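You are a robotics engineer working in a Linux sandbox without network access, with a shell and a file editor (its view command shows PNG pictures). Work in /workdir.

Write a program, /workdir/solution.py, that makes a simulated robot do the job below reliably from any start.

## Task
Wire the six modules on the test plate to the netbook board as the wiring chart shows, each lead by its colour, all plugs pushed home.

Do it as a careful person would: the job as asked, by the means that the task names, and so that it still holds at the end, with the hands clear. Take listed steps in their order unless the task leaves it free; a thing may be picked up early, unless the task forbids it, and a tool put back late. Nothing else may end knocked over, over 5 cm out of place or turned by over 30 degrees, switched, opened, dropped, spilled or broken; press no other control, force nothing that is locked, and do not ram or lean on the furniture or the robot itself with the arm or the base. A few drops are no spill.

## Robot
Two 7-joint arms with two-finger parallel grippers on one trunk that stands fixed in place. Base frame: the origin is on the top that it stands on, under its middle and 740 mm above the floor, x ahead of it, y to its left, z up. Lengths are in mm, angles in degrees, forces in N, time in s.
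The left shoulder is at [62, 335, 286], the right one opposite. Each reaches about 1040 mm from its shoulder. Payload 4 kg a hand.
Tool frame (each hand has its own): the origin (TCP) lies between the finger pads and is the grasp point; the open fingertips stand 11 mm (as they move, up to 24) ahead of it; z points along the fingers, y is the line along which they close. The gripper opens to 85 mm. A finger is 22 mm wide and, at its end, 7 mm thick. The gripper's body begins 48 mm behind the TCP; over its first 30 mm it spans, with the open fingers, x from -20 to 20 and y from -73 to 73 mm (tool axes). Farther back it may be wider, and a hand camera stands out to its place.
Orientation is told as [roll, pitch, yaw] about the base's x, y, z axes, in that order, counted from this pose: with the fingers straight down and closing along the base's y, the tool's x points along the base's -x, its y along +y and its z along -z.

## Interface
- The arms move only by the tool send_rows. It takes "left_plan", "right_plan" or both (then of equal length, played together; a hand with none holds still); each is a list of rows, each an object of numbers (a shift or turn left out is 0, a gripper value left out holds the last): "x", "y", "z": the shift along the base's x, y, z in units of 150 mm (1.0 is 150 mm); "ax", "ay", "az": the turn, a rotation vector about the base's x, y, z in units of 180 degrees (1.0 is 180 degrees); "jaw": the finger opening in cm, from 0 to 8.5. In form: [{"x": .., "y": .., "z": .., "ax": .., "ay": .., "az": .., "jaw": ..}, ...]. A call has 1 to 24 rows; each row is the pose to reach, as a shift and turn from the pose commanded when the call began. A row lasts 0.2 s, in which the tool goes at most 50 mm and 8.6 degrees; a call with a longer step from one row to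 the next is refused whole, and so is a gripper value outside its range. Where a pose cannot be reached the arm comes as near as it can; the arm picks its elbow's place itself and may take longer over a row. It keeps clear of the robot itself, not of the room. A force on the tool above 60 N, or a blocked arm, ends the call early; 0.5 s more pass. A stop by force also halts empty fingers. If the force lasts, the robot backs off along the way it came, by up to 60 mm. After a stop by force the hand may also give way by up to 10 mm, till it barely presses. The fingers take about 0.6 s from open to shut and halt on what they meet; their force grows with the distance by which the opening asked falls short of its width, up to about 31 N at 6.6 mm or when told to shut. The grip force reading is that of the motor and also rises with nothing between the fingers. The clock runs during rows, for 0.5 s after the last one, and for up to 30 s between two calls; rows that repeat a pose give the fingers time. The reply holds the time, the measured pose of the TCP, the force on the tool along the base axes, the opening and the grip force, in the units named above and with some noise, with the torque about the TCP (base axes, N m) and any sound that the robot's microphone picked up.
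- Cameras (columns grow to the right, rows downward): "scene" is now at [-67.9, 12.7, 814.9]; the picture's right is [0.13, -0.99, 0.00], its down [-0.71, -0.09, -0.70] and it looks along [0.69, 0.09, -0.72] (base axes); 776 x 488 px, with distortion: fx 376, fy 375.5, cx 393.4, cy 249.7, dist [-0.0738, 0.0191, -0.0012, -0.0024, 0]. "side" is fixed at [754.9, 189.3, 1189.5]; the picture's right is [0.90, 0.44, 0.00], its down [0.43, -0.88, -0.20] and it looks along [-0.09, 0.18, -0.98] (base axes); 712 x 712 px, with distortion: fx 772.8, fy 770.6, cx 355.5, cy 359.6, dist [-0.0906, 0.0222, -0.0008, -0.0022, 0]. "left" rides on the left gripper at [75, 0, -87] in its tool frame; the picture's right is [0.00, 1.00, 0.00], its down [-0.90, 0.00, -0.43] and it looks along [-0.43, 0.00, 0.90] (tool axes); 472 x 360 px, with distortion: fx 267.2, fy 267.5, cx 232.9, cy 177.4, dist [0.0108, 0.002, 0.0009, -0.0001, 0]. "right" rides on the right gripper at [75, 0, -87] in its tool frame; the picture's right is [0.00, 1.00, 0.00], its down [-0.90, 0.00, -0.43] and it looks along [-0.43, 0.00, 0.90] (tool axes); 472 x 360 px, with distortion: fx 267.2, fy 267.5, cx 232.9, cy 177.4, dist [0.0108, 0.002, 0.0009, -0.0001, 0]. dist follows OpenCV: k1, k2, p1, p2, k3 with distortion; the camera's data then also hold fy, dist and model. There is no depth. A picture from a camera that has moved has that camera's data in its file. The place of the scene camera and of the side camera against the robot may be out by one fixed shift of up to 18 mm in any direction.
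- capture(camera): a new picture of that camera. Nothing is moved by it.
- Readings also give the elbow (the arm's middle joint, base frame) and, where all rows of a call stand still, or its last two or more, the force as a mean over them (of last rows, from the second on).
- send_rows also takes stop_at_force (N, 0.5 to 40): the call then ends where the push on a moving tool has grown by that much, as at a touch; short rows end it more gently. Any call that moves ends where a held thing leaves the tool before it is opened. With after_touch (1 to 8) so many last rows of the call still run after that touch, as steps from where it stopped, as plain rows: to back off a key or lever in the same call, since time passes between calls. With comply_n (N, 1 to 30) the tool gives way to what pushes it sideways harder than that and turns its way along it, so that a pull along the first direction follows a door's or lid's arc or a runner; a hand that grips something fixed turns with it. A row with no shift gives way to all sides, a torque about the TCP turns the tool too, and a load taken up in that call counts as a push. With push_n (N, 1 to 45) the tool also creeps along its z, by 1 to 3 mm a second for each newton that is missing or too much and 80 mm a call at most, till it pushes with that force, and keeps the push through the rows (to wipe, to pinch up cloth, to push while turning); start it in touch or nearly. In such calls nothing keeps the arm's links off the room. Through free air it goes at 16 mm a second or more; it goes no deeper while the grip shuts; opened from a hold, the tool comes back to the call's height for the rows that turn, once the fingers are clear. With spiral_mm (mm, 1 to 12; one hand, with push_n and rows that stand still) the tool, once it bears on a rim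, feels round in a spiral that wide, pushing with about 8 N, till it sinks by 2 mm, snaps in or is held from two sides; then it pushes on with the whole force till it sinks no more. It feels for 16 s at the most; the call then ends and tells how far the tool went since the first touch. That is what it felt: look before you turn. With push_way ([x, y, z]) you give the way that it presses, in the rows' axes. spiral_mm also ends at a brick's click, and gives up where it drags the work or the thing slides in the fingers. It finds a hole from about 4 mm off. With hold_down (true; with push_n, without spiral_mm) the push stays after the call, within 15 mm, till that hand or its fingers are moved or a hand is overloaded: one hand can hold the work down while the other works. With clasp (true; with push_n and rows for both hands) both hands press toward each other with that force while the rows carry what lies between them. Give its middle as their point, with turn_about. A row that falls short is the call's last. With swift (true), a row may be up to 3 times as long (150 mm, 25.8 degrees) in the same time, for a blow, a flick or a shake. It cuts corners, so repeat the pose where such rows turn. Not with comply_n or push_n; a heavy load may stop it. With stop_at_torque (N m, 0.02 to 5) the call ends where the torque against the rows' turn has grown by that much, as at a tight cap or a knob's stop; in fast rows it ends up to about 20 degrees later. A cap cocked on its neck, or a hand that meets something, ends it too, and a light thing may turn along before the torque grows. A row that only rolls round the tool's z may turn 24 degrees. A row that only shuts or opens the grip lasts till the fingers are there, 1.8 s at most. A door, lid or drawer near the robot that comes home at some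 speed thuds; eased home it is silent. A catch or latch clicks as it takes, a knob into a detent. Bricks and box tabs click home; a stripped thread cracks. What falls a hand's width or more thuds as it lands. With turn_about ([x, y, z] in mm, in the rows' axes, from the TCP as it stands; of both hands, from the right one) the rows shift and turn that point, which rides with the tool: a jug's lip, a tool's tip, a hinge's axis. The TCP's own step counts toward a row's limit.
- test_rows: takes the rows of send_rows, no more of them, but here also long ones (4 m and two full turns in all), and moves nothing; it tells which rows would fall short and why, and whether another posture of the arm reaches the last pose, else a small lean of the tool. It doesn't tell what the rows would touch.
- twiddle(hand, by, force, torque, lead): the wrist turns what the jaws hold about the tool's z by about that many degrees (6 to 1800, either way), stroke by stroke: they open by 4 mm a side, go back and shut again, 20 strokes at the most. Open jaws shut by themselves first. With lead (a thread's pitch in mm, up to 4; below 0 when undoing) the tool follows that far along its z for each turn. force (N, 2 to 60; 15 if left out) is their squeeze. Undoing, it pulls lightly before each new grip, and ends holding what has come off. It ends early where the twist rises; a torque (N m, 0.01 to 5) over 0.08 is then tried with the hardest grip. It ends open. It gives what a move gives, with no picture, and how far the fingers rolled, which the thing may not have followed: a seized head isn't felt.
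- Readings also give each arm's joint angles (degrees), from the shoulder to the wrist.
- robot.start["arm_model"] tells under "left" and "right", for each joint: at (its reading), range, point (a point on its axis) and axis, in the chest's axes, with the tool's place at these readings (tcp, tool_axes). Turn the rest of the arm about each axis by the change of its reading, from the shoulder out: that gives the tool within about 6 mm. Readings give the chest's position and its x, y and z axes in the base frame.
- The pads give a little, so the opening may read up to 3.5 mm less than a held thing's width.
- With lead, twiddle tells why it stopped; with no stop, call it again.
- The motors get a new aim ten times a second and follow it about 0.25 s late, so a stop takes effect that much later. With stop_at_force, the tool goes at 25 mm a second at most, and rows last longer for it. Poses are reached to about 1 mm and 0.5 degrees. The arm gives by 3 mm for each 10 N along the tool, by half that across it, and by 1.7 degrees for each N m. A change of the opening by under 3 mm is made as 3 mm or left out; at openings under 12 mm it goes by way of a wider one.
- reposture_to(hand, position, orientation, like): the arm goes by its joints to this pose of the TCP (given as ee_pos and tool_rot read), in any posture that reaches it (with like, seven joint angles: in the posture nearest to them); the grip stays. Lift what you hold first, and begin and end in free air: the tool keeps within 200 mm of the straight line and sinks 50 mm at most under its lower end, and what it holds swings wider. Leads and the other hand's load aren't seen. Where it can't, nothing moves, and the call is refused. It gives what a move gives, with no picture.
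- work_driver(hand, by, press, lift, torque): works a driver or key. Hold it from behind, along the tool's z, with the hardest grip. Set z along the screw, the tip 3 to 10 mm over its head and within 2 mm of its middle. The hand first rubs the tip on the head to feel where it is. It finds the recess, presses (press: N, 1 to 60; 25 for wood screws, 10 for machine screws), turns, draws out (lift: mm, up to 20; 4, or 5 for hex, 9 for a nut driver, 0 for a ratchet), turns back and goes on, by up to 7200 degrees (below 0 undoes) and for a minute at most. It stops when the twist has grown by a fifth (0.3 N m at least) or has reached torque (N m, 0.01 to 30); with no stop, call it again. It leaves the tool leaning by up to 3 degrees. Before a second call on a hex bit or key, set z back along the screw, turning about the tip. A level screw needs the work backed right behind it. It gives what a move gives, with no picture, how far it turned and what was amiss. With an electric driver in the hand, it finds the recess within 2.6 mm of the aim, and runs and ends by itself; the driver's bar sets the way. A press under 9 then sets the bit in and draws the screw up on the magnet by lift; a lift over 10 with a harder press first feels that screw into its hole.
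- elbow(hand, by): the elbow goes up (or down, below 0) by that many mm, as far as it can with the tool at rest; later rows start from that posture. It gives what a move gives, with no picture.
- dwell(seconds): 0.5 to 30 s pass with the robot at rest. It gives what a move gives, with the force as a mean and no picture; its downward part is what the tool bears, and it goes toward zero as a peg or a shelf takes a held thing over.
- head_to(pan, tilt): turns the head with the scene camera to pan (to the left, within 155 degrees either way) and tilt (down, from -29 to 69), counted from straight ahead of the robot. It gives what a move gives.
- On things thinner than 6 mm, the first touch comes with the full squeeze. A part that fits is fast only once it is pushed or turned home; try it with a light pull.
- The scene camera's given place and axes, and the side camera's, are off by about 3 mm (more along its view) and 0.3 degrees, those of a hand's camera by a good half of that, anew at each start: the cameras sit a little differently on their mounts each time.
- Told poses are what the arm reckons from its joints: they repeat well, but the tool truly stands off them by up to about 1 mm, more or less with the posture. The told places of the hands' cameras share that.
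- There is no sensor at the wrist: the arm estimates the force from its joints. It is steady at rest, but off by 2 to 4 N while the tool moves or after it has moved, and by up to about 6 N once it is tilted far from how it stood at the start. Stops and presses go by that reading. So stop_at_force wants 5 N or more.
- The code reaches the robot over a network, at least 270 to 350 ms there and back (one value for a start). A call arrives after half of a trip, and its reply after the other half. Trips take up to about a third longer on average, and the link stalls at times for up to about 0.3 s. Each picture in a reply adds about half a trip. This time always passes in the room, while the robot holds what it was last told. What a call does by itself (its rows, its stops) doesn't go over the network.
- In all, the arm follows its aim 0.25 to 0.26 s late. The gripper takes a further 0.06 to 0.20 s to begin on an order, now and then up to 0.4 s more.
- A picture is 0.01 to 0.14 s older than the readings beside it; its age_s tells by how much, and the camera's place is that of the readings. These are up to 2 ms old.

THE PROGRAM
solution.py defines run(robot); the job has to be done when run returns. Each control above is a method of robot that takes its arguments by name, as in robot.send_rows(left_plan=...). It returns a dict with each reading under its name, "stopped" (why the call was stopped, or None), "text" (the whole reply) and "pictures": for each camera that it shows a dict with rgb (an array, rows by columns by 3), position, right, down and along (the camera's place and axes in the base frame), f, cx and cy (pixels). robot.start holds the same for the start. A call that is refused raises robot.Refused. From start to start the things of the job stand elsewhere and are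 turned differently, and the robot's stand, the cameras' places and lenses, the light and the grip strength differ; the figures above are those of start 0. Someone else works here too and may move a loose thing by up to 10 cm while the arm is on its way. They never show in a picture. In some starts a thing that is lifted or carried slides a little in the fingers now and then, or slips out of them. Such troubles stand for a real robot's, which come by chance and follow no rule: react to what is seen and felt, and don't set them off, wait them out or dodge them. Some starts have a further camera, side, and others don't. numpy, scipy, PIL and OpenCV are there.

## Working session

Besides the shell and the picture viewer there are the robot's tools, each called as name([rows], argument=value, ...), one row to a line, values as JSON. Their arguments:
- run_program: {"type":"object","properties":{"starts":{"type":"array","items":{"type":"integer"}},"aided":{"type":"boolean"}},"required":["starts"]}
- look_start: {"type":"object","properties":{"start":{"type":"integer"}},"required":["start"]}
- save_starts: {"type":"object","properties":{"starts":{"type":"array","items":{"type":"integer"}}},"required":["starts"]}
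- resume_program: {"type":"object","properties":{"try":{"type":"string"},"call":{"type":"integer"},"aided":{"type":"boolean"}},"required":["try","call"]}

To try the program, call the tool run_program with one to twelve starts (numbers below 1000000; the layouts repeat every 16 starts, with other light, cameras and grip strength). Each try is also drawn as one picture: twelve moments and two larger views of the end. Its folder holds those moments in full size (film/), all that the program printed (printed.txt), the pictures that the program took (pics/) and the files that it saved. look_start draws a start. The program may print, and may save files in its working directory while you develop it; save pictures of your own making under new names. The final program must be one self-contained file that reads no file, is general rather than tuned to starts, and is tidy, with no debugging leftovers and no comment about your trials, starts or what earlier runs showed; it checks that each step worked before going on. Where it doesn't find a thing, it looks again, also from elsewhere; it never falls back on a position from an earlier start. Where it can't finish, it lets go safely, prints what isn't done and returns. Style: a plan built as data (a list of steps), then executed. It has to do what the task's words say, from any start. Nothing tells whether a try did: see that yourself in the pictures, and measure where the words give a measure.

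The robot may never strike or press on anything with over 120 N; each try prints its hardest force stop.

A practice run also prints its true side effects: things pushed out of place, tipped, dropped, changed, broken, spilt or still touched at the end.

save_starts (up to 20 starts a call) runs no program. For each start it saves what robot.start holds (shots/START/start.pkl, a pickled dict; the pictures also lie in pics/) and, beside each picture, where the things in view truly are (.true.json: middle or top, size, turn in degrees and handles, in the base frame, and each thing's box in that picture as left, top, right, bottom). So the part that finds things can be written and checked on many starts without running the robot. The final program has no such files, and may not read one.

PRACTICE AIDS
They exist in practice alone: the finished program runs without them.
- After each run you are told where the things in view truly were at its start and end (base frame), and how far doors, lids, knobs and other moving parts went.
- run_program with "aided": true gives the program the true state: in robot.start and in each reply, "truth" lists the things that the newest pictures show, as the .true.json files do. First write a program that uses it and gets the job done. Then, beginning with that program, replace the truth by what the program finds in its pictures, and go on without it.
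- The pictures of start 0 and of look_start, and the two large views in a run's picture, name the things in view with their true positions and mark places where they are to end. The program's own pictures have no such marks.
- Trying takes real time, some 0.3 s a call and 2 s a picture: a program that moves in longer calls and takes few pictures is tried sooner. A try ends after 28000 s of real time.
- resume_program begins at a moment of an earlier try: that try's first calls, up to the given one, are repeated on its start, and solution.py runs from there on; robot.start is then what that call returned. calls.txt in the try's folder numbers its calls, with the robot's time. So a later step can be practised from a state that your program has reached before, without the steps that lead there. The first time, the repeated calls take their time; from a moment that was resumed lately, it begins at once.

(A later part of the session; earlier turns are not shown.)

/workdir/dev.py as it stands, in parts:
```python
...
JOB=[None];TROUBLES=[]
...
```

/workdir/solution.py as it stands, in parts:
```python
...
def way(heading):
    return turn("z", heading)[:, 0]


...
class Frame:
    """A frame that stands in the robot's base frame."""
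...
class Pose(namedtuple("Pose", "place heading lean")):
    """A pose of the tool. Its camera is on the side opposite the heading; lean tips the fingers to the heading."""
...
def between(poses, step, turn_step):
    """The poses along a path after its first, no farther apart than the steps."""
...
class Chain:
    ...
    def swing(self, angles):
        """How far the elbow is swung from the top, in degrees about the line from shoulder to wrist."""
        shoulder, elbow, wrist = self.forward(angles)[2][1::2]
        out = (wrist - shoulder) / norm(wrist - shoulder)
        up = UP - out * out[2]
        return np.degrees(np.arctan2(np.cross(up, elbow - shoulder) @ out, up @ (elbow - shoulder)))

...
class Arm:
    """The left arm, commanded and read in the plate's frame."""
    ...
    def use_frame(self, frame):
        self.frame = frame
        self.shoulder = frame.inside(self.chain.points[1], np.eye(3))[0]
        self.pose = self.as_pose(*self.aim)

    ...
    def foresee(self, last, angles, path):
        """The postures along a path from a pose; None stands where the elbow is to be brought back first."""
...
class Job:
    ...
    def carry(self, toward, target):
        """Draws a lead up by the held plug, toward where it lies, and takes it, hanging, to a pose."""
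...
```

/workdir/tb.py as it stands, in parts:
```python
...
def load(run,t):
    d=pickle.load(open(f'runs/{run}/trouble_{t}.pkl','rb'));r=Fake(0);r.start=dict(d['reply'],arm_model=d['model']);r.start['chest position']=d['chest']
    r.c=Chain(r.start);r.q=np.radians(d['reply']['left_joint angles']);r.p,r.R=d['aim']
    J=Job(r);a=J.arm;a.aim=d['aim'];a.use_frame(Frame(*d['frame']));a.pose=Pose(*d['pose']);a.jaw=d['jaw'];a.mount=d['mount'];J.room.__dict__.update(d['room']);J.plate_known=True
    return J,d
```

```bash
cd /workdir; cat src/b_see.py; cat dev.py e4.py; cat tb.py at.py; cat sim.py
```

```text
# ---------------------------------------------------------------- seeing

class View:
    """A white-balanced picture with its camera's pose in a given frame."""

    def __init__(self, picture, frame, mount=np.zeros(6), on_hand=True):
        self.picture, self.on_hand = picture, on_hand
        rgb = picture["rgb"].astype(np.float32) + 2
        burnt = np.clip((rgb - 247) / 7, 0, 1)
        lit = rgb[burnt.max(-1) == 0][::5]
        lit = lit[lit.sum(1) >= np.median(lit.sum(1))]
        rgb /= np.median(lit / lit.mean(1, keepdims=True), 0)
        rgb += burnt * (rgb.max(-1, keepdims=True) - rgb)
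        rgb[..., 0] += 0.3 * burnt[..., 0] * (rgb[..., 0] - rgb[..., 2])       # burnt-out orange would pass for yellow
        self.rgb = rgb
        self.focal = np.array([picture["f"], picture.get("fy", picture["f"])])
        self.centre = np.array([picture["cx"], picture["cy"]])
        self.dist = np.array(picture.get("dist", np.zeros(5)), float)
        self.settle(frame, mount)

    def settle(self, frame, mount):
        """Sets the camera's pose; mount is its shift and turn against the told pose."""
        told = np.array([self.picture[key] for key in ("right", "down", "along")], float).T
        told = Rotation.from_matrix(told).as_matrix()
        self.place, self.axes = frame.inside(
            self.picture["position"] + told @ mount[:3],
            told @ Rotation.from_rotvec(mount[3:], degrees=True).as_matrix())

    def rays(self, points):
        local = (np.asarray(points, float) - self.place) @ self.axes
        return local[..., :2] / np.maximum(local[..., 2:], 1)

    def project(self, points):
        x, y = np.moveaxis(np.clip(self.rays(points), -1.5, 1.5), -1, 0)
        k1, k2, p1, p2, k3 = self.dist
        r2 = x * x + y * y
        radial = 1 + r2 * (k1 + r2 * (k2 + r2 * k3))
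        bent = [x * radial + 2 * p1 * x * y + p2 * (r2 + 2 * x * x),
                y * radial + 2 * p2 * x * y + p1 * (r2 + 2 * y * y)]
        return np.stack(bent, -1) * self.focal + self.centre

    def shows(self, points):
        """Which points lie in the picture and clear of the open fingers."""
        pixels, rays = self.project(points), self.rays(points)
        shown = ((pixels > 2) & (pixels < np.array(self.rgb.shape[1::-1]) - 3)).all(-1)
        if self.on_hand:
            shown &= (rays[..., 1] < 0.12) | ((abs(rays[..., 0]) < 0.3) & (rays[..., 1] < 0.6))
        return shown

    def sample(self, points):
        pixels = self.project(points).astype(np.float32)
        return cv2.remap(self.rgb, pixels[..., 0], pixels[..., 1], cv2.INTER_LINEAR,
                         borderMode=cv2.BORDER_REPLICATE)


def level_grid(middle, half, step, height):
    """Points of a level patch; rows run along y and columns along x."""
    xs, ys = (m + np.arange(-round(h / step), round(h / step) + 1) * step
              for m, h in zip(middle, np.broadcast_to(half, 2)))
    x, y = np.meshgrid(xs, ys)
    return np.stack([x, y, np.full(x.shape, float(height))], -1)


def hue_share(rgb, colour):
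    """How far each pixel is of a lead's hue, from 0 to 1."""
    hue, saturation, _ = np.moveaxis(cv2.cvtColor(np.maximum(rgb, 1), cv2.COLOR_RGB2HSV), -1, 0)
    tolerance, full = (22, 0.45) if colour in ("green", "blue") else (12, 0.6)
    near = np.clip((tolerance - abs(wrap(hue - HUES[colour]))) / 4 + 0.5, 0, 1)
    return (near * np.clip((saturation - 0.08) / (full - 0.08), 0, 1)).astype(np.float32)


def greyness(rgb):
    return np.clip((rgb.min(-1) / np.maximum(rgb.max(-1), 1) - 0.8) / 0.1, 0, 1)


def colour_share(rgb, colour, faintest=0.14):
    """How much of each pixel of a patch at 1 mm a pixel is a lead; white is what outshines the grey round it."""
    light = cv2.GaussianBlur(rgb.mean(-1), (0, 0), 0.7)
    levels = np.clip(light, 20, 255).astype(np.uint8)
    brightest = cv2.dilate(cv2.medianBlur(levels, 49), np.ones((49, 49)))
    ground = cv2.medianBlur(np.where(levels < 0.55 * brightest, brightest, levels), 49)
    if colour == "white":
        strength, least = cv2.dilate(np.maximum(light / ground - 1.02, 0) * greyness(rgb), disc(3)), faintest
    else:
        strength, least = np.ptp(rgb, axis=-1) / ground * np.minimum(3 * hue_share(rgb, colour), 1), 0.35
    strongest = cv2.dilate(cv2.blur(strength, (3, 3)), np.ones((17, 17)))
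    return np.minimum(strength / np.maximum(0.85 * strongest, least), 1).astype(np.float32)


def find_board(view, middle, half):
    """The plate's frame in the view's, roughly, from the green board and the copper block on it."""
    def outline(heading):
        x, y, _ = np.moveaxis(abs(level_grid((0, 0), 136, 4, 0) @ turn("z", heading)), -1, 0)
        inner = (x < 48) & (y < 83)
        border = (x < 75) & (y < 110) & ~inner
        return (inner / inner.sum() - border / border.sum()).astype(np.float32)

    grid = level_grid(middle, half, 4, 14)
    rgb, shown = view.sample(grid), view.shows(grid)
    green = hue_share(rgb, "green") * shown * (rgb.mean(-1) < 0.75 * np.median(rgb.mean(-1)[shown]))
    scores = ((cv2.filter2D(green.astype(np.float32), -1, outline(heading)), heading) for heading in range(0, 180, 3))
    score, heading = max(scores, key=lambda pair: pair[0].max())
    if score.max() < 0.2:
        raise Trouble("the board is not seen")
    place = grid.reshape(-1, 3)[score.argmax()] * [1, 1, 0]
    copper = [hue_share(view.sample(level_grid(place + 30 * way(heading + side), 12, 2, 20)), "orange").mean()
              for side in (90, -90)]
    return place, turn("z", heading + (180 if copper[1] > copper[0] else 0))


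def find_rim(view, name, place, slack):
    """Where the bright rim of a socket's mouth is on the level of place, or None."""
    step, kind = 0.25, SOCKETS[name].kind
    x, y, _ = np.moveaxis(level_grid((0, 0), 9, step, 0), -1, 0)
    if kind == "flat":
        off = np.maximum(abs(x) - 6.9, abs(y) - 3.1)
    else:
        off = np.hypot(x, y) - (3.6 if kind == "barrel" else 2.6)
    grid = level_grid(place, 9 + slack, step, place[2])
    if not view.shows(grid[::8, ::8]).all():
        return None
    match = cv2.matchTemplate(view.sample(grid).mean(-1), np.exp(-off ** 2 / 0.7).astype(np.float32),
                              cv2.TM_CCOEFF_NORMED)
    _, best, _, (col, row) = cv2.minMaxLoc(match)
    if best < 0.55 or min(col, row) == 0 or max(col, row) == len(match) - 1:
        return None
    peak = [index + 0.5 * (a - c) / (a - 2 * b + c) - len(match) // 2
            for index, (a, b, c) in ((col, match[row, col - 1:col + 2]), (row, match[row - 1:row + 2, col]))]
    return place + np.append(peak, 0) * step


def is_bare(view, name):
    """Whether a socket shows its rim and its dark top; seen from the side, a plug in it would hide some of that."""
    sight = view.place - mouth(name)
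    if abs(sight[1]) < 0.25 * sight[2] or find_rim(view, name, mouth(name), 1.5) is None:
        return False
    patch = level_grid(mouth(name), 8.5, 0.5, SOCKET_TOP)
    top = view.sample(patch)[abs(patch - mouth(name))[..., 1] > 5]
    plate = np.median(view.sample(level_grid((0, 0), (150, 100), 5, 8)).mean(-1))
    covered = (top.mean(-1) > 0.65 * plate) | (np.ptp(top, axis=-1) > 0.4 * top.mean(-1) + 6)
    return covered.mean() < 0.06


def register(views, frame):
    """Fits the plate's frame and the hand camera's mount to the sockets seen in the views."""
    def unpack(x):
        return frame.moved(x[:3], Rotation.from_rotvec(x[3:6], degrees=True).as_matrix()), x[6:]

    def misfit(x):
        for view in views:
            view.settle(*unpack(x))
        errors = [view.project(mouth(name)) - pixel for view, name, pixel in seen]
        return np.concatenate(errors + [x[3:5] * 3, x[6:9] * 0.1, x[9:]])

    x = np.zeros(12)
    for slack in (9, 4, 2):
        seen = [(view, name, view.project(rim)) for view in views for name in SOCKETS
                for rim in [find_rim(view, name, mouth(name), slack)] if rim is not None]
        if len(seen) < 4 * len(views):
            raise Trouble("the sockets are not seen")
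        x = least_squares(misfit, x, loss="cauchy", f_scale=slack / 4).x
        error = np.median(abs(misfit(x)[:2 * len(seen)]))
    if error > 0.6:
        raise Trouble("the sockets do not fit the plate")
    return unpack(x)


def chart_points(chart, across, up):
    """Points on the chart, which is given by the middle of its lower edge and its heading."""
    x, y, heading = chart
    slope = way(heading + 90) * np.cos(np.radians(CHART_LEAN)) + UP * np.sin(np.radians(CHART_LEAN))
    return np.array([x, y, 0]) + np.multiply.outer(across, way(heading)) + np.multiply.outer(up, slope)


def read_chart(view):
    """Where the chart stands and the wiring that it shows: {colour: (module, board socket)}."""
    drawn = np.array([socket[:2] for socket in SOCKETS.values()]) * CHART_SCALE + [0, CHART_MIDDLE]

    def around(radius):
        ring = np.array([way(angle)[:2] for angle in range(0, 360, 10)])
        return drawn[:, None] + radius * ring / abs(ring).max(1, keepdims=True)

    def darkness(chart, blur):
        inner, outer = (chart_points(chart, *np.moveaxis(around(r), -1, 0)) for r in (10, 17 + 4 * blur))
        inner, outer = (view.project(points).astype(np.float32) for points in (inner, outer))
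        inner, outer = (cv2.remap(light[blur], p[..., 0], p[..., 1], cv2.INTER_LINEAR,
                                  borderMode=cv2.BORDER_REPLICATE).mean(1) for p in (inner, outer))
        return (outer - inner) / (outer + inner)

    light = {blur: cv2.GaussianBlur(view.rgb.max(-1), (0, 0), blur) for blur in (1, 4)}
    guesses = product(range(-180, 181, 12), range(150, 381, 12), range(-24, 25, 8))
    chart = np.array(max(guesses, key=lambda guess: darkness(guess, 4).mean()), float)
    for blur, step in ((4, 5), (4, 3), (1, 2), (1, 1), (1, 0.5)):
        guesses = chart + np.array(list(product(range(-2, 3), repeat=3))) * [step, step, step / 2]
        chart = max(guesses, key=lambda guess: darkness(guess, blur).mean())
    if np.sort(darkness(chart, 1))[1] < 0.25:
        raise Trouble("the chart is not seen")

    rings = np.stack([view.sample(chart_points(chart, *np.moveaxis(around(r), -1, 0))) for r in (17, 20)])
    paper = np.median(rings.max(-1), axis=(0, 2))[:, None]
    shares = {colour: np.min([hue_share(ring, colour) for ring in rings], 0) for colour in HUES}
    shares["green"] *= (rings.max(-1) < 0.9 * paper).all(0)
    shares["white"] = np.min(np.clip(rings.min(-1) / paper - 0.9, 0, 0.2) * 5 * greyness(rings), 0)
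    score = {(name, colour): np.sort(share[index])[-2:].mean()
             for colour, share in shares.items() for index, name in enumerate(SOCKETS)}
    modules, board = (max(permutations(group), key=lambda order: sum(map(score.get, zip(order, COLOURS))))
                      for group in (MODULES, BOARD))
    if any(SOCKETS[a].kind != SOCKETS[b].kind for a, b in zip(modules, board)):
        raise Trouble("the chart is not legible")
    return chart, dict(zip(COLOURS, zip(modules, board)))


def disc(diameter):
    return cv2.getStructuringElement(cv2.MORPH_ELLIPSE, (diameter, diameter))


def anywhere(points):
    return np.ones(points.shape[:-1], bool)


def spot_plugs(views, colour, kind, middle, half, heights, allowed):
    """The plugs of a colour that the views agree on, roughly, the clearest first."""
    def mean_share(place, heading, along, across):
        points = place + np.array([(x, y, 0) for x in along for y in across]) @ turn("z", heading).T
        cells = (points - grid[0, 0]).astype(np.float32)[None]
        return cv2.remap(share, cells[..., 0], cells[..., 1], cv2.INTER_LINEAR).mean()

    found = []
    for height in heights:
        grid = level_grid(middle, half, 1, height)
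        shown = np.array([view.shows(grid) for view in views])
        shares = np.array([colour_share(view.sample(grid), colour) for view in views])
        share = (np.where(shown, shares, 1).min(0) * shown.any(0) * allowed(grid)).astype(np.float32)
        thick = cv2.morphologyEx((share > 0.5).astype(np.uint8), cv2.MORPH_CLOSE, disc(3 if colour == "white" else 5))
        count, labels, stats, _ = cv2.connectedComponentsWithStats(cv2.morphologyEx(thick, cv2.MORPH_OPEN, disc(9)))
        for label in range(1, count):
            if not 110 < stats[label, cv2.CC_STAT_AREA] < 900:
                continue
            points = grid[labels == label]
            place = points.mean(0)
            spread, axes = np.linalg.eigh(np.cov(points[:, :2].T))
            width, length = np.sqrt(12 * spread)
            cable = {heading: max(mean_share(place, heading, range(-28, -15), [y]) for y in range(-4, 5))
                     - mean_share(place, heading, range(24, 31), range(-2, 3))
                     for heading in (bearing(axes[:, 1]), bearing(-axes[:, 1]))}
            heading = max(cable, key=cable.get)
            on_edge = kind == "flat" and width < 13.5
            wanted = SHAPES[kind].thick if on_edge else SHAPES[kind].wide
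            score = cable[heading] - abs(length - BODY - 2) / 20 - abs(width - wanted - 1) / 10
            if score > 0.1:
                found.append((score, Plug(place, heading, 0, 90 * on_edge)))
    plugs = []
    for _, plug in sorted(found, key=lambda pair: -pair[0]):
        if all(norm((plug.middle - other.middle)[:2]) > 20 for other in plugs):
            plugs.append(plug)
    return plugs


def plug_parts(kind, roll):
    """The corners of a plug's body, upper face, strain relief and tip, in the plug's own axes."""
    wide, thick, tip, bevel = SHAPES[kind]
    section = [(a * (wide / 2 - bevel * k), b * (thick / 2 - bevel * (1 - k)))
               for a, b, k in product((-1, 1), (-1, 1), (0, 1))]
    body = np.array([(end * BODY / 2, y, z) for end in (-1, 1) for y, z in section])
    face = body[np.argsort(body @ turn("x", 90 * round(roll / 90))[2])[-4:]]
    rim = np.array([way(angle)[:2] for angle in range(0, 360, 45)])
    relief = [(x, *(radius * point)) for x, radius in ((-BODY / 2, 3.2), (-BODY / 2 - RELIEF, 2.2)) for point in rim]
    metal = rim * (2.3 if kind == "barrel" else 1.6)
    if kind == "flat":
        metal = list(product((-6, 6), (-2.2, 2.2)))
    return body, face, np.array(relief), np.array([(BODY / 2 + x, *point) for x in (0, tip) for point in metal])


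def outside_of(corners, pixels):
    """How far pixels lie outside the convex outline of some corners; negative inside."""
    hull = corners[cv2.convexHull(corners.astype(np.float32), returnPoints=False)[:, 0]]
    normals = (np.roll(hull, -1, 0) - hull) @ np.array([[0, -1], [1, 0]])
    normals /= np.maximum(norm(normals), 1e-6)[:, None]
    return (pixels @ normals.T - (hull * normals).sum(1)).max(1)


def fit_plug(views, colour, kind, guess, firmness=(0, 0.02, 0.02)):
    """Fits a shaded model of a plug to the views; firmness holds its height, pitch and roll to the guess.

    Returns the plug and the share of the pictures' contrast that the model leaves unexplained."""
    parts = plug_parts(kind, guess.roll)
< truncated lines 289-290 >
...distances(view, x, pixels):
        plug = Plug(x[:3], *x[3:])
        corners = view.project(plug.middle + np.vstack(parts) @ plug.axes.T)
        return [outside_of(part, pixels) for part in np.split(corners, np.cumsum([len(p) for p in parts[:-1]]))]

    def evidence(view, x, band):
        reach = int(30 * view.focal[0] / norm(view.place - x[:3]))
        cols, rows = (np.arange(max(int(m) - reach, 0), min(int(m) + reach, size))
                      for m, size in zip(view.project(x[:3]), view.rgb.shape[1::-1]))
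        if min(len(cols), len(rows)) < reach:
            raise Trouble("the plug is at the edge of the picture")
        rgb = view.rgb[np.ix_(rows, cols)]
        pixels = np.stack(np.meshgrid(cols, rows), -1).reshape(-1, 2)
        light = rgb.mean(-1, keepdims=True)
        strange = light[..., 0] < 0.35 * np.median(light)
        if colour != "white":
            strange &= hue_share(rgb, colour) < 0.5
        for other in set(HUES) - {colour}:
            strange |= cv2.dilate(hue_share(rgb, other), np.ones((3, 3))) > 0.4
        usable = (distances(view, x, pixels)[0] < band) & ~strange.ravel()
        if usable.sum() < 100:
            raise Trouble("the plug is hidden")
        values = (rgb - 0.7 * light * (colour != "white")).reshape(-1, 3)[usable]
        return pixels[usable], values / values.std(0).max()

    def misfit(x):
        errors = []
        for view, (pixels, values) in zip(views, shown):
            offs = distances(view, x, pixels)
            body, face, relief, tip = (0.5 - 0.5 * np.tanh(off / soft) for off in offs)
            layers = [np.exp(-np.maximum(offs[0], 0) / 4), relief, tip, np.ones(len(pixels))]
            layers = np.array([body, face] + [layer * (1 - body) for layer in layers]).T
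            shades = np.linalg.solve(layers.T @ layers + 1e-3 * np.eye(6), layers.T @ values)
            errors.append((layers @ shades - values).ravel())
        return np.concatenate(errors + [(x - start)[[2, 4, 5]] * firmness * 10])

    x = start = np.array([*guess.middle, guess.heading, guess.pitch, guess.roll], float)
    for band, soft in ((8, 2.5), (6, 1.5), (5, 1.2)):
        shown = [evidence(view, x, band) for view in views]
        for _ in range(6):
            errors = misfit(x)
            slopes = np.array([misfit(x + 0.2 * unit) - errors for unit in np.eye(6)]).T / 0.2
            weights = 1 / (1 + (errors / 0.6) ** 2)
            weights[-3:] = 1
            normal = slopes.T @ (slopes * weights[:, None]) + 0.02 * np.eye(6)
            x = x - np.clip(1.3 * np.linalg.solve(normal, slopes.T @ (errors * weights)), -3, 3)
    return Plug(x[:3], *x[3:]), (misfit(x)[:-3] ** 2).sum() / sum(v.var(0).sum() * len(v) for _, v in shown)


# ---------------- dev hooks
import pickle
VERB=[1];np.set_printoptions(suppress=True)
_go=Arm.go
def go(self,*a,**k):
    try: _go(self,*a,**k)
    finally:
        r=self.reply;p=self.actual;el=self.frame.inside(r['left_elbow'],np.eye(3))[0]
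        ex=[l for l in r['text'].split('\n') if not l.startswith(('left_','right_','clock','chest','head ','left joints','right joints'))]
        odd=[l for l in ex if l.strip() and 'snap' not in l]
        (VERB[0] or odd) and print(f"t={r['clock']} {p.place.round(1)} h{p.heading:.0f} l{p.lean:.0f} e{(p.place-self.pose.place).round(1)} f{self.force.round(0)} g{self.gap} q567{np.round(r['left_joint angles'][4:]).astype(int)} sw{self.chain.swing(self.angles):.0f}",r['stopped'] or '',*ex)
Arm.go=go
def note(self,tag,col,grip,cam='left'):
    print('   at',tag,self.arm.reply['clock'],'gap',self.arm.gap)
    if 'truth' not in self.robot.start: return
    try: d=self.robot.capture(camera=cam)
    except self.robot.Refused: return
    place,axes=self.arm.frame.inside(*self.arm.told())
    for t in d.get('truth',[]):
        if t['name']==col+' plug':
            c=(self.arm.frame.inside(t['centre'],np.eye(3))[0]-place)@axes
            e=(c-grip.middle)@turn('y',grip.slant)-UP*SHAPES[self.kind(col)].tip/2
            if norm(e)<30: print('   NOTE',tag,e.round(1),'tilt',t['tilt'],'yaw',round(t['yaw']-45))
Job.note=note
def setup(robot):
    J=Job(robot);J.find_plate();J.read_chart();print(J.room.chart,J.room.wiring);J.calibrate()
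    print('FRAME',J.arm.frame.origin.round(2),Rotation.from_matrix(J.arm.frame.axes).as_euler('xyz',degrees=True).round(2),J.arm.mount.round(2))
    return J
_tidy=Arm.tidy
def tidy(self,**k):
    a=self.reply;_tidy(self,**k);b=self.reply
    if a is not b and VERB[0]: print('TIDY',a['clock'],b['clock'],np.round(a['left_joint angles']),np.round(b['left_joint angles']),np.round(self.told()[0]-self.aim[0],1))
Arm.tidy=tidy
def quick(robot):
    J=Job(robot);arm=J.arm;arm.use_frame(Frame((624.49,394.13,-.2),turn('z',45.06)));arm.mount=np.array([-0.63,0.21,0.72,-0.26,0.02,0])
    J.room.chart=np.array([-13,207,1.25]);J.room.wiring={'red': ('CHARGER', 'B'), 'orange': ('DRIVE', 'F'), 'yellow': ('FAN', 'A'), 'green': ('SPEAKER', 'E'), 'blue': ('TOUCHPAD', 'C'), 'white': ('CAMERA','D')}
    arm.go(arm.pose.shifted(UP * max(320 - arm.pose.place[2], 0)));arm.go(arm.unwound(Pose(np.array([-30, 20, 320]), 270, -10)));J.recentre()
    return J
def truth(J,col,S,tag,cam='side'):
    d=J.robot.capture(camera=cam);o=[]
    for t in d.get('truth',[]):
        if t['name']==col+' plug':
            c=J.arm.frame.inside(t['centre'],np.eye(3))[0]
            o.append((c[2],f"{c.round()} r{norm((c-S)[:2]):.0f} b{bearing(c-S)%360:.0f} yaw{t['yaw']-45:.0f} tilt{t['tilt']}"))
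    print(tag,d.get('taken'),min(o)[1] if o else None)
def resumed(robot,frame=((624.42,394.02,-.31),45.02),mount=(-0.22,0.02,0.99,-0.27,-0.07,0.02),chart=(-13,207,1.25)):
    if 'arm_model' not in robot.start: robot.start['arm_model']=MODEL;robot.start['chest position']=CHEST
    J=Job(robot);arm=J.arm;arm.use_frame(Frame(frame[0],turn('z',frame[1])));arm.mount=np.array(mount);arm.jaw=min(85,arm.gap) if robot.start['left_grasp_force']<10 else 0
    J.room.chart=np.array(chart);J.room.wiring={'red': ('CHARGER', 'B'), 'orange': ('DRIVE', 'F'), 'yellow': ('FAN', 'A'), 'green': ('SPEAKER', 'E'), 'blue': ('TOUCHPAD', 'C'), 'white': ('CAMERA','D')}
    return J
MODEL={'left': {'at': [-31.05, 22.71, 11.12, 82.15, -4.42, 75.54, -137.55], 'range': [[-175.0, 175.0], [-126.0, 126.0], [-175.0, 175.0], [2.0, 145.0], [-175.0, 175.0], [-117.0, 117.0], [-175.0, 175.0]], 'point': [[60.0, 330.0, -128.3], [57.2, 334.6, 0.0], [123.5, 382.0, 194.1], [197.3, 419.1, 387.7], [350.5, 550.5, 335.3], [426.3, 619.6, 308.8], [426.5, 619.5, 141.4]], 'axis': [[0.0, 0.0, -1.0], [-0.5158, 0.8567, 0.0], [0.3308, 0.1992, 0.9225], [-0.6586, 0.7488, 0.0745], [0.7147, 0.6534, -0.2493], [-0.6748, 0.738, -0.0002], [0.0004, 0.0001, -1.0]], 'slides': [False, False, False, False, False, False, False], 'tcp': [426.6, 619.5, -0.7], 'tool_axes': [[-1.0, 0.0003, -0.0004], [0.0003, 1.0, 0.0001], [0.0004, 0.0001, -1.0]]}, 'right': {'at': [-29.7, 26.95, -42.91, 91.34, 19.24, 69.3, 162.94], 'range': [[-175.0, 175.0], [-126.0, 126.0], [-175.0, 175.0], [2.0, 145.0], [-175.0, 175.0], [-117.0, 117.0], [-175.0, 175.0]], 'point': [[60.0, -330.0, -128.3], [57.3, -334.7, 0.0], [137.0, -387.4, 187.6], [218.8, -428.7, 377.1], [404.3, -365.8, 305.5], [499.0, -336.7, 268.2], [499.1, -336.5, 100.7]], 'axis': [[0.0, 0.0, 1.0], [0.4954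, 0.8686, 0.0], [-0.3936, 0.2245, -0.8914], [-0.1643, 0.9369, 0.3085], [-0.895, -0.2731, 0.3527], [-0.2918, 0.9565, 0.0003], [-0.0006, -0.0005, 1.0]], 'slides': [False, False, False, False, False, False, False], 'tcp': [499.1, -336.4, -41.3], 'tool_axes': [[-1.0, 0.0016, -0.0006], [0.0016, 1.0, 0.0005], [0.0006, 0.0005, -1.0]]}}
CHEST=[-0.4, 0.4, 285.9]
import sys,traceback
real_run=run
_execute=carry_out
def carry_out(job,step):
    print('==',step.words,job.arm.reply['clock']);ok=_execute(job,step);JOB[0]=job
    if step.action is Job.calibrate: J=job;print(J.room.chart);print('FRAME',J.arm.frame.origin.round(2),Rotation.from_matrix(J.arm.frame.axes).as_euler('xyz',degrees=True).round(2),J.arm.mount.round(2))
    return ok
JOB=[None];TROUBLES=[]
_recover=Job.recover
def recover(self):
    e=sys.exc_info()[1]
    if e: TROUBLES.append(f"{self.arm.reply['clock']:.0f}:{str(e)[:40]}");print('TROUBLE',self.arm.reply['clock'],' < '.join(x.name for x in traceback.extract_tb(e.__traceback__)[::-1][:6]),self.arm.pose.place.round(),round(self.arm.pose.heading),round(self.arm.pose.lean),'gap',self.arm.gap)
    if e:
        a=self.arm;pickle.dump(dict(reply={k:v for k,v in a.reply.items() if k!='pictures'},aim=a.aim,pose=tuple(a.pose),frame=(a.frame.origin,a.frame.axes),jaw=a.jaw,mount=a.mount,room=self.room.__dict__,move=MOVE[:],model=self.robot.start['arm_model'],chest=self.robot.start['chest position']),open(f"trouble_{a.reply['clock']:.0f}.pkl",'wb'))
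    _recover(self)
Job.recover=recover
MOVE=[];_move=Job.move
def move(self,target,choices,*a,**k):
    MOVE[:]=[tuple(target),[[tuple(p) for p in c] for c in choices]];_move(self,target,choices,*a,**k)
Job.move=move
def run(robot):
    out=sys.stdout;sys.stdout=open('log.txt','w',buffering=1)
    try: main(robot);res='END '+(str(len(JOB[0].room.seated)) if JOB[0] else '')+' '+' | '.join(TROUBLES)
    except Exception as e:
        traceback.print_exc(file=sys.stdout);res=repr(e)+' '+' < '.join(x.name for x in traceback.extract_tb(e.__traceback__)[::-1][:5])
    sys.stdout=out;print(res[:300])
def main(robot):
    VERB[0]=0;real_run(robot)
# rebuild a Job from a trouble pickle
from fake import *
import glob
np.set_printoptions(suppress=True)
def load(run,t):
    d=pickle.load(open(f'runs/{run}/trouble_{t}.pkl','rb'));r=Fake(0);r.start=dict(d['reply'],arm_model=d['model']);r.start['chest position']=d['chest']
    r.c=Chain(r.start);r.q=np.radians(d['reply']['left_joint angles']);r.p,r.R=d['aim']
    J=Job(r);a=J.arm;a.aim=d['aim'];a.use_frame(Frame(*d['frame']));a.pose=Pose(*d['pose']);a.jaw=d['jaw'];a.mount=d['mount'];J.room.__dict__.update(d['room']);J.plate_known=True
    return J,d
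import sys
from tools import *
# at.py cols scale RUN:t0:t1 ... -> v/a.png (pictures taken between robot times)
def pics(run,t0,t1):
    d=glob.glob(f'runs/{run}*')[0];ts=[float(l.split()[1]) for l in open(d+'/calls.txt') if 'capture' in l]
    fs=sorted(glob.glob(d+'/pics/*.png'),key=lambda f:int(f.split('/')[-1].split('_')[0]));fs=[f for f in fs if '/000_' not in f]
    return [(t,f) for t,f in zip(ts,fs) if t0<=t<=t1]
if __name__=='__main__':
    n,sc=int(sys.argv[1]),float(sys.argv[2]);ims=[]
    for a in sys.argv[3:]:
        run,t0,t1=a.split(':')
        for t,f in pics(run,float(t0),float(t1)):
            im=cv2.resize(cv2.imread(f),(int(472*sc),int(360*sc)),interpolation=cv2.INTER_AREA if sc<1 else cv2.INTER_CUBIC)
            cv2.putText(im,f"{run.split('start')[-1]} t{t:.0f} #{f.split('/')[-1][:-9]}",(4,14),0,.5,(255,0,255),2);ims.append(im)
    cv2.imwrite('v/a.png',grid(ims,n));print(len(ims))
# offline dry run of the planning and routing over the layouts, with stand-ins for vision and contact
from fake import *
import sys,time,traceback,io,contextlib
exec(open('dev.py').read());VERB[0]=0
Job.note=lambda *a,**k:None
LAY=pickle.load(open('layouts.pkl','rb'))
class Sim(Job):
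    def view_from(s,pose): s.travel(pose,jaw=85)
    def check_hold(s,g): pass
    def insert(s,g,c,e):
        LAND[0]=LAST[0];Job.insert(s,g,c,e)
    def note_leads(s,*a): s.room.lying={c:np.vstack([balls_at(np.linspace(v[0].middle,v[1].middle,40)*[1,1,.4],2)]+[balls_at([p.middle+way(p.heading)*k for k in (-8,0,8)],SHAPES[s.kind(c)].wide/2) for p in v]) for c,v in s.plugs.items() if len(v)==2}
    def measure(s,plug,colour,grip):
        for p in s.close_poses(plug,grip): s.view_from(p)
        return plug
    def grasp(s,grip):
        s.travel(grip.pose.shifted(UP*30),jaw=grip.jaw,speed=120);s.arm.go(grip.pose,speed=70);s.arm.jaw=0
    def push(s,grip,idle,rim=0): s.arm.go(s.arm.pose.shifted(-UP*20));s.arm.sounds='snap';return 9,True
    def close_on(s,grip): s.arm.jaw=0
import lib,os
LAND=[0];LAST=[0];_l=lib.landing
def ld(lay): LAST[0]=_l(lay);return LAST[0]
lib.landing=ld;lib.is_bare=lambda *a:False
ASIDE=[];UNPLUG=os.environ.get('UNPLUG')
def one(n,seed):
    rng=np.random.default_rng(seed*100+n);r=Fake(n);J=Sim(r);J.plate_known=True;arm=J.arm;arm.use_frame(Frame((624.49,394.13,-.2),turn('z',45.06)))
    J.room.wiring={'red': ('CHARGER', 'B'), 'orange': ('DRIVE', 'F'), 'yellow': ('FAN', 'A'), 'green': ('SPEAKER', 'E'), 'blue': ('TOUCHPAD', 'C'), 'white': ('CAMERA','D')}
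    J.plugs={c:[lying(a,bearing(a-b),J.kind(c)),lying(b,bearing(b-a),J.kind(c))] for c,(a,b) in LAY[n].items()}
    tips=np.array([p.middle+way(p.heading)*20 for v in J.plugs.values() for p in v])
    while 1:
        J.room.chart=np.array([rng.uniform(-90,110),rng.uniform(184,300),rng.uniform(-15,15)])
        if J.room.chart_gap(tips).min()>5 and J.room.chart[1]-abs(np.sin(np.radians(J.room.chart[2])))*210>165: break
    lib.spot_plugs=lambda v,c,k,m,h,*a:[p for p in J.plugs[c] if (abs(p.middle-m)[:2]<h).all()]
    arm.go(arm.pose.shifted(UP * max(320 - arm.pose.place[2], 0)));arm.go(arm.unwound(Pose(np.array([-30, 20, 320]), 270, -10)));J.recentre();J.note_leads()
    print('chart',J.room.chart.round())
    plan=wiring_plan(J.room.wiring)
    while plan:
        step=next((x for x in plan if x.ready(J,*x.arguments)),None)
        if step is None: ASIDE.append('notready');step=plan[0]
        elif step is not plan[0]: ASIDE.append('later:'+plan[0].arguments[0])
        plan.remove(step);col=step.arguments[0];J.room.failures.clear()
        print('==',col)
        for k in range(3):
            try: J.first_end(col);break
            except Trouble as e:
                if 'elsewhere' not in str(e) or k==2: raise
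                ASIDE.append(col);J.plugs[col]=[lying(arm.pose.at(-UP*0)-way(arm.pose.heading)*0,arm.pose.heading+180,J.kind(col))];J.recover()
        if UNPLUG: J.room.failures=[J.trail_ends[col]];J.seat_first(col,J.unplug(col),np.zeros(3));J.room.failures=[]
        for k in range(3):
            p=LAND[0];J.plugs[col]=[lying(p.middle+rng.normal(0,6,3),p.heading+rng.normal(0,8),J.kind(col))];J.note_leads()
            try: J.second_end(col);break
            except Trouble as e:
                if 'anew' not in str(e) or k==2: raise
                ASIDE.append('anew:'+col);J.recover()
    J.inspect();J.recover()
    return r.t
if __name__=='__main__':
  seed=int(sys.argv[1])
  for n in map(int,sys.argv[2:]):
    f=io.StringIO();t=time.time()
    try:
        with contextlib.redirect_stdout(f): T=one(n,seed)
        res=f'ok {T:.0f}s cpu {time.time()-t:.0f} {ASIDE}';ASIDE.clear()
    except Exception as e:
        res='FAIL '+repr(e)+' '+' < '.join(f'{x.name}:{x.lineno}' for x in traceback.extract_tb(e.__traceback__)[::-1][:4])
    L=[l for l in f.getvalue().split('\n') if 'dev' not in l and l]
    open(f'/tmp/sim{n}.txt','w').write(f.getvalue())
    print(n,res,'' if res[0]=='o' else L[0]+' '+[l for l in L if '==' in l][-1]+L[-1][:120],flush=True)
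```

```bash
cd /workdir; ls runs | tail -15; sed -n 1,70p runs/032_start221/calls.txt | cut -c1-220; sed -n 1,40p runs/032_start221/log.txt | cut -c1-260; cat fake.py
```

```text
031_start209
031_start210
031_start211
032_start212
032_start213
032_start214
032_start215
032_start216
032_start217
032_start218
032_start219
032_start220
032_start221
032_start222
032_start223
1 1.9 s send_rows
2 6.0 s send_rows
3 6.3 s capture
4 9.3 s send_rows
5 9.7 s capture
6 19.4 s send_rows
7 21.9 s send_rows
8 22.2 s capture
9 24.3 s send_rows
10 24.6 s capture
11 26.7 s send_rows
12 27.1 s capture
13 31.0 s send_rows
14 31.4 s capture
15 33.2 s send_rows
16 35.3 s reposture_to
17 37.3 s reposture_to
18 40.3 s send_rows
19 40.7 s capture
20 44.5 s send_rows
21 44.9 s capture
22 49.1 s send_rows
23 49.5 s capture
24 54.0 s send_rows
25 54.4 s capture
26 58.1 s send_rows
27 60.8 s send_rows
28 61.1 s capture
29 66.8 s send_rows
30 69.8 s reposture_to
31 71.7 s reposture_to
32 73.0 s send_rows
33 73.5 s capture
34 75.2 s send_rows
35 75.6 s capture
36 79.3 s send_rows
37 80.7 s send_rows
38 82.2 s send_rows
39 83.7 s send_rows
40 86.0 s send_rows
41 87.6 s send_rows
42 93.2 s send_rows
43 100.0 s reposture_to
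44 101.8 s reposture_to
45 104.5 s send_rows
46 106.2 s reposture_to
47 107.9 s reposture_to
48 112.1 s send_rows
49 113.3 s send_rows
50 117.0 s send_rows
51 119.1 s send_rows
52 121.1 s send_rows
53 123.6 s send_rows
54 126.8 s send_rows
55 138.1 s reposture_to
56 140.0 s send_rows
57 141.4 s reposture_to
58 142.6 s send_rows
59 145.5 s send_rows
60 146.0 s capture
61 150.4 s send_rows
62 150.8 s capture
63 154.5 s send_rows
64 156.5 s reposture_to
65 158.3 s reposture_to
66 161.0 s send_rows
67 161.4 s capture
68 167.0 s send_rows
69 169.0 s reposture_to
70 171.1 s reposture_to
== find the plate 0.0
== read the chart 6.0
== measure the sockets 19.4
[ 19.   247.    13.25]
FRAME [624.52 393.74  -0.6 ] [ 0.02  0.02 44.93] [-1.61 -0.81  1.9  -0.04 -0.01  0.04]
== look the bench over 44.5
== wire the orange lead 54.0
   fit orange [-252.7 -110.9    5.7] [-78.9   0.7   0.3] 0.041
   grip skew 0 slant 50
   at picked 86.0 gap 16.8
    Lay(entry=Entry(socket='DRIVE', heading=270), trail=310, overshoot=30)
t=112.1 [ 29.1 -62.8 273.3] h238 l23 e[0. 0. 0.] f[-3. -0. -1.] g17.3 q567[-92 117 -69] sw79  left hand out of reach, approached as far as the arm can: row 15 (row 15: joint 1, 6 at its end (1 is at the shoulder); short by 7.0 mm and 3.0 degrees)
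Trying to wire the orange lead: the arm fell short
TROUBLE 112.1 halt < go < go < steer < move < move [ 29. -63. 273.] 238 23 gap 17.3
   fit orange [ -26.7 -140.4    5.9] [50.9  3.4 -2.6] 0.027
   grip skew -10 slant 44
   at picked 187.9 gap 17.3
t=189.7 [ -48.2 -161.8   76.1] h221 l-46 e[0. 0. 0.] f[-5. -1.  0.] g0.0 q567[   2   85 -106] sw40 stopped in row 4 (left hand): the held thing left the tool; the commanded pose is now the measured one stopped in row 4 (left hand): the held thing left the tool
Trying to wire the orange lead: stopped in row 4 (left hand): the held thing left the tool; the commanded pose is now the measured one
TROUBLE 189.7 halt < go < go < first_end < wire < carry_out [ -48. -162.   76.] 221 -46 gap 0.0
t=199.4 [-30.1  -0.2 260.1] h225 l-0 e[-0.1 -0.2  0.1] f[-5. -0. -1.] g14.1 q567[-18  80 -73] sw19  heard: thud, thud
Trying to wire the orange lead: no plug of the lead is seen where it can be gripped
TROUBLE 244.7 first_end < wire < carry_out [ 23.  37. 204.] 225 -20 gap 85.1
Trying to wire the orange lead: no plug of the lead is seen where it can be gripped
TROUBLE 299.9 first_end < wire < carry_out [ 57.  24. 204.] 225 -20 gap 85.1
Trying to wire the orange lead: no plug of the lead is seen where it can be gripped
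TROUBLE 349.6 first_end < wire < carry_out [ 64.  61. 204.] 225 -20 gap 85.1
Trying to wire the orange lead: no plug of the lead is seen where it can be gripped
TROUBLE 404.6 first_end < wire < carry_out [ 27.  61. 204.] 225 -20 gap 85.1
Trying to wire the orange lead: no plug of the lead is seen where it can be gripped
TROUBLE 458.4 first_end < wire < carry_out [ 33.  24. 204.] 225 -20 gap 85.1
Trying to wire the orange lead: no plug of the lead is seen where it can be gripped
TROUBLE 522.1 first_end < wire < carry_out [ 68.  37. 204.] 225 -20 gap 85.1
== wire the blue lead 527.2
   fit blue [256.8 238.4   5.3] [76.8  4.6 -3.9] 0.05
   grip skew -10 slant 32
   at picked 558.1 gap 17.3
    Lay(entry=Entry(socket='C', heading=90), trail=70, overshoot=30)
   at hover 581.9 gap 17.3
   push -3.3/3 -1.3/2 -0.0/4 1.4/8 2.4/10 2.9/11 4.9/12 7.7/13 [ 1.  0. 13.] [-31.8   0.1] True True
# offline kinematic stand-in for route tests
from lib import *
import pickle
class Fake:
    class Refused(Exception): pass
    def __init__(s,n):
        s.start=pickle.load(open(f'shots/{n}/start.pkl','rb'));s.c=Chain(s.start);s.q=np.radians(s.start['left_joint angles']);s.t=0
        a=Rotation.from_euler('xyz',s.start['left_tool_rot'],degrees=True)
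        s.p=np.array(s.start['left_ee_pos'],float);s.R=a.as_matrix()@TOOL_DOWN;s.log=[]
    def test_rows(s,**k): return {'text':'ok'}
    def rep(s):
        P=s.c.forward(s.q)[2]
        return {'left_ee_pos':s.p,'left_tool_rot':Rotation.from_matrix(s.R@TOOL_DOWN).as_euler('xyz',degrees=True),'left_joint angles':np.degrees(s.q),'left_elbow':P[3],'stopped':None,'text':'','clock':round(s.t,1),'left_wrist_force':[0,0,0],'left_finger_gap':85}
    def send_rows(s,left_plan,**k):
        p0,R0=s.p,s.R
        for r in left_plan:
            s.p=p0+150*np.array([r['x'],r['y'],r['z']]);s.R=Rotation.from_rotvec(180*np.array([r['ax'],r['ay'],r['az']]),degrees=True).as_matrix()@R0
            s.q=s.c.step(s.c.step(s.q,s.p,s.R),s.p,s.R);s.log.append((s.q,s.c.forward(s.q)[2][3]));s.t+=.2
        s.t+=.8
        return s.rep()
    def elbow(s,**k):
        for i in range(200):
            tcp,tool,P,A=s.c.forward(s.q);J=np.hstack([np.cross(A,tcp-P)/300,A]).T;n=np.linalg.svd(J)[2][-1]
            g=np.cross(A[:3],P[3]-P[:3])[:,2]@n[:3];s.q=s.c.step(s.q+n*np.clip(g*.001,-.02,.02),s.p,s.R)
        return s.rep()
    def reposture_to(s,like,**k):
        print('      dev',norm(s.c.forward((s.q+np.radians(like))/2)[0]-s.c.forward(s.q)[0]).round(),'at z',s.p[2].round());s.q=np.radians(like);return s.rep()
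```

```bash
cd /workdir; ls runs/032_start221 | head -30; ls runs/032_start221/film; cat build.sh; cat smoke.py
```

```text
calls.txt
film
film.png
log.txt
pics
printed.txt
solution.py
trouble_1056.pkl
trouble_112.pkl
trouble_1142.pkl
trouble_1238.pkl
trouble_1331.pkl
trouble_1672.pkl
trouble_190.pkl
trouble_2042.pkl
trouble_2096.pkl
trouble_2150.pkl
trouble_2206.pkl
trouble_2257.pkl
trouble_2314.pkl
trouble_2368.pkl
trouble_2433.pkl
trouble_245.pkl
trouble_2490.pkl
trouble_2546.pkl
trouble_2856.pkl
trouble_2909.pkl
trouble_2963.pkl
trouble_300.pkl
trouble_3026.pkl
00_0s.png
01_86s.png
02_146s.png
03_300s.png
04_584s.png
05_801s.png
06_1093s.png
07_1354s.png
08_1846s.png
09_2527s.png
10_2803s.png
11_3256s.png
#!/bin/bash
# build.sh [extra run file]: lib.py = all parts; solution.py = parts + extra
cd /workdir; cat src/[a-f]_*.py > lib.py; cat lib.py $1 > solution.py
# runs solution.run against the fake robot; pictures come from the nearest recorded view of an earlier run
import fake,solution,glob,json,cv2,numpy as np,os,sys,tempfile
RUN=os.path.abspath('runs/030_start105');P=[(json.load(open(f)),f[:-4]+'png') for f in sorted(glob.glob(RUN+'/pics/*_left.json'))]
class R(fake.Fake):
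    n=0
    def capture(s,camera):
        s.n+=1
        if s.n>int(sys.argv[1]): raise KeyboardInterrupt
        c=s.p+s.R@solution.CAMERA_PLACE;a=s.R@solution.CAMERA_AXIS
        d,f=min(P,key=lambda x:np.linalg.norm(x[0]['position']-c)+200*np.linalg.norm(x[0]['along']-a)+200*np.linalg.norm(x[0]['right']-s.R[:,1]))
        return {'pictures':{'left':dict(d,rgb=cv2.imread(f)[...,::-1])}}
r=R(9);os.chdir(tempfile.mkdtemp());out=sys.stdout
try: solution.run(r)
except KeyboardInterrupt: pass
sys.stdout=out
if os.path.exists('log.txt'): print(open('log.txt').read()[-1500:])
print(os.listdir('.'))
```

```bash
cd /workdir; cat > e5.py <<'EOF'
def main(robot):
    d=pickle.load(open('/workdir/runs/032_start221/trouble_112.pkl','rb')) if False else pickle.loads(BLOB)
    robot.start['arm_model']=d['model'];robot.start['chest position']=d['chest']
    J=Job(robot);a=J.arm;a.use_frame(Frame(*d['frame']));a.jaw=0;a.mount=d['mount'];J.room.__dict__.update(d['room']);J.plate_known=True;JOB[0]=J
    print(a.pose,np.degrees(a.angles).round(),a.reply['clock'])
    _rp=Arm.reposture
    def rp(self,angles):
        _rp(self,angles);print('  REP like',np.degrees(angles).round(),'got',np.round(self.reply['left_joint angles']),'sw',round(self.chain.swing(self.angles)),self.reply['clock'])
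    Arm.reposture=rp
    _g=Arm.go
    def g(self,*p,**k):
        try: _g(self,*p,**k)
        finally: print('   q',np.round(self.reply['left_joint angles']))
    Arm.go=g
    _st=Arm.steer
    def st(self,poses,speed=200,jaw=None):
        print('PATH',[(p.place.round(),round(p.heading),round(p.lean)) for p in poses])
        for pose,po in self.foresee(self.pose,self.angles,between([self.pose,*poses],speed/5.01,min(speed/23,7.9))): print('  fs',pose.place.round(),round(pose.heading),round(pose.lean),None if po is None else (np.degrees(po.angles).round(),round(self.chain.swing(po.angles))))
        _st(self,poses,speed,jaw)
    Arm.steer=st
    t,ch=d['move'];J.carry(-110*way(-78.9),Pose(*t))
EOF
python3 - <<'EOF'
import pickle
d=pickle.load(open('/workdir/runs/032_start221/trouble_112.pkl','rb'))
open('/tmp/blob.py','w').write('BLOB='+repr(pickle.dumps(d))+'\n')
EOF
cat dev.py /tmp/blob.py e5.py > /tmp/run.py; ./build.sh /tmp/run.py; ls -la solution.py
```

```text
-rw-r--r-- 1 agent agent 293172 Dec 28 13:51 solution.py
```

resume_program(try="032_start221", call=41)

```text
start 221: the program ran to its end; ended at 112 s after 7 calls; force stops 0; side effects: orange test lead a is still touched; picture: runs/033_start221/film.png
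truly, at the start (base frame, mm): white lead middle [797.0, 620.0, 2.0]; white plug middle [872.0, 511.0, 5.0], turned 35.0 degrees; white plug middle [723.0, 728.0, 5.0], turned 35.0 degrees; green lead middle [337.0, 238.0, 2.0]; green plug middle [436.0, 148.0, 6.0], turned 48.0 degrees; green plug middle [238.0, 328.0, 6.0], turned 48.0 degrees; blue lead middle [708.0, 638.0, 2.0]; blue plug middle [779.0, 527.0, 5.0], turned 33.0 degrees; blue plug middle [636.0, 748.0, 5.0], turned 33.0 degrees; yellow lead middle [399.0, 270.0, 2.0]; yellow plug middle [513.0, 203.0, 6.0], turned 60.0 degrees; yellow plug middle [285.0, 337.0, 6.0], turned 60.0 degrees; orange lead middle [419.0, 208.0, 2.0]; orange plug middle [528.0, 134.0, 5.0], turned 56.0 degrees; orange plug middle [310.0, 282.0, 5.0], turned 56.0 degrees; red lead middle [766.0, 691.0, 2.0]
truly, at the end (base frame, mm): white lead middle [797.0, 620.0, 2.0]; white plug middle [872.0, 511.0, 5.0], turned 35.0 degrees; white plug middle [723.0, 728.0, 5.0], turned 35.0 degrees; green lead middle [337.0, 238.0, 2.0]; green plug middle [436.0, 148.0, 6.0], turned 48.0 degrees; green plug middle [238.0, 328.0, 6.0], turned 48.0 degrees; blue lead middle [708.0, 638.0, 2.0]; blue plug middle [779.0, 527.0, 5.0], turned 33.0 degrees; blue plug middle [636.0, 748.0, 5.0], turned 33.0 degrees; yellow lead middle [399.0, 270.0, 2.0]; yellow plug middle [513.0, 203.0, 6.0], turned 60.0 degrees; yellow plug middle [285.0, 337.0, 6.0], turned 60.0 degrees; orange lead middle [695.0, 312.0, 196.0]; orange plug middle [692.0, 360.0, 246.0], turned -168.0 degrees; orange plug middle [686.0, 297.0, 68.0], turned 179.0 degrees; red lead middle [766.0, 691.0, 2.0]
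Trouble('the arm fell short') halt < go < go < g < steer
```

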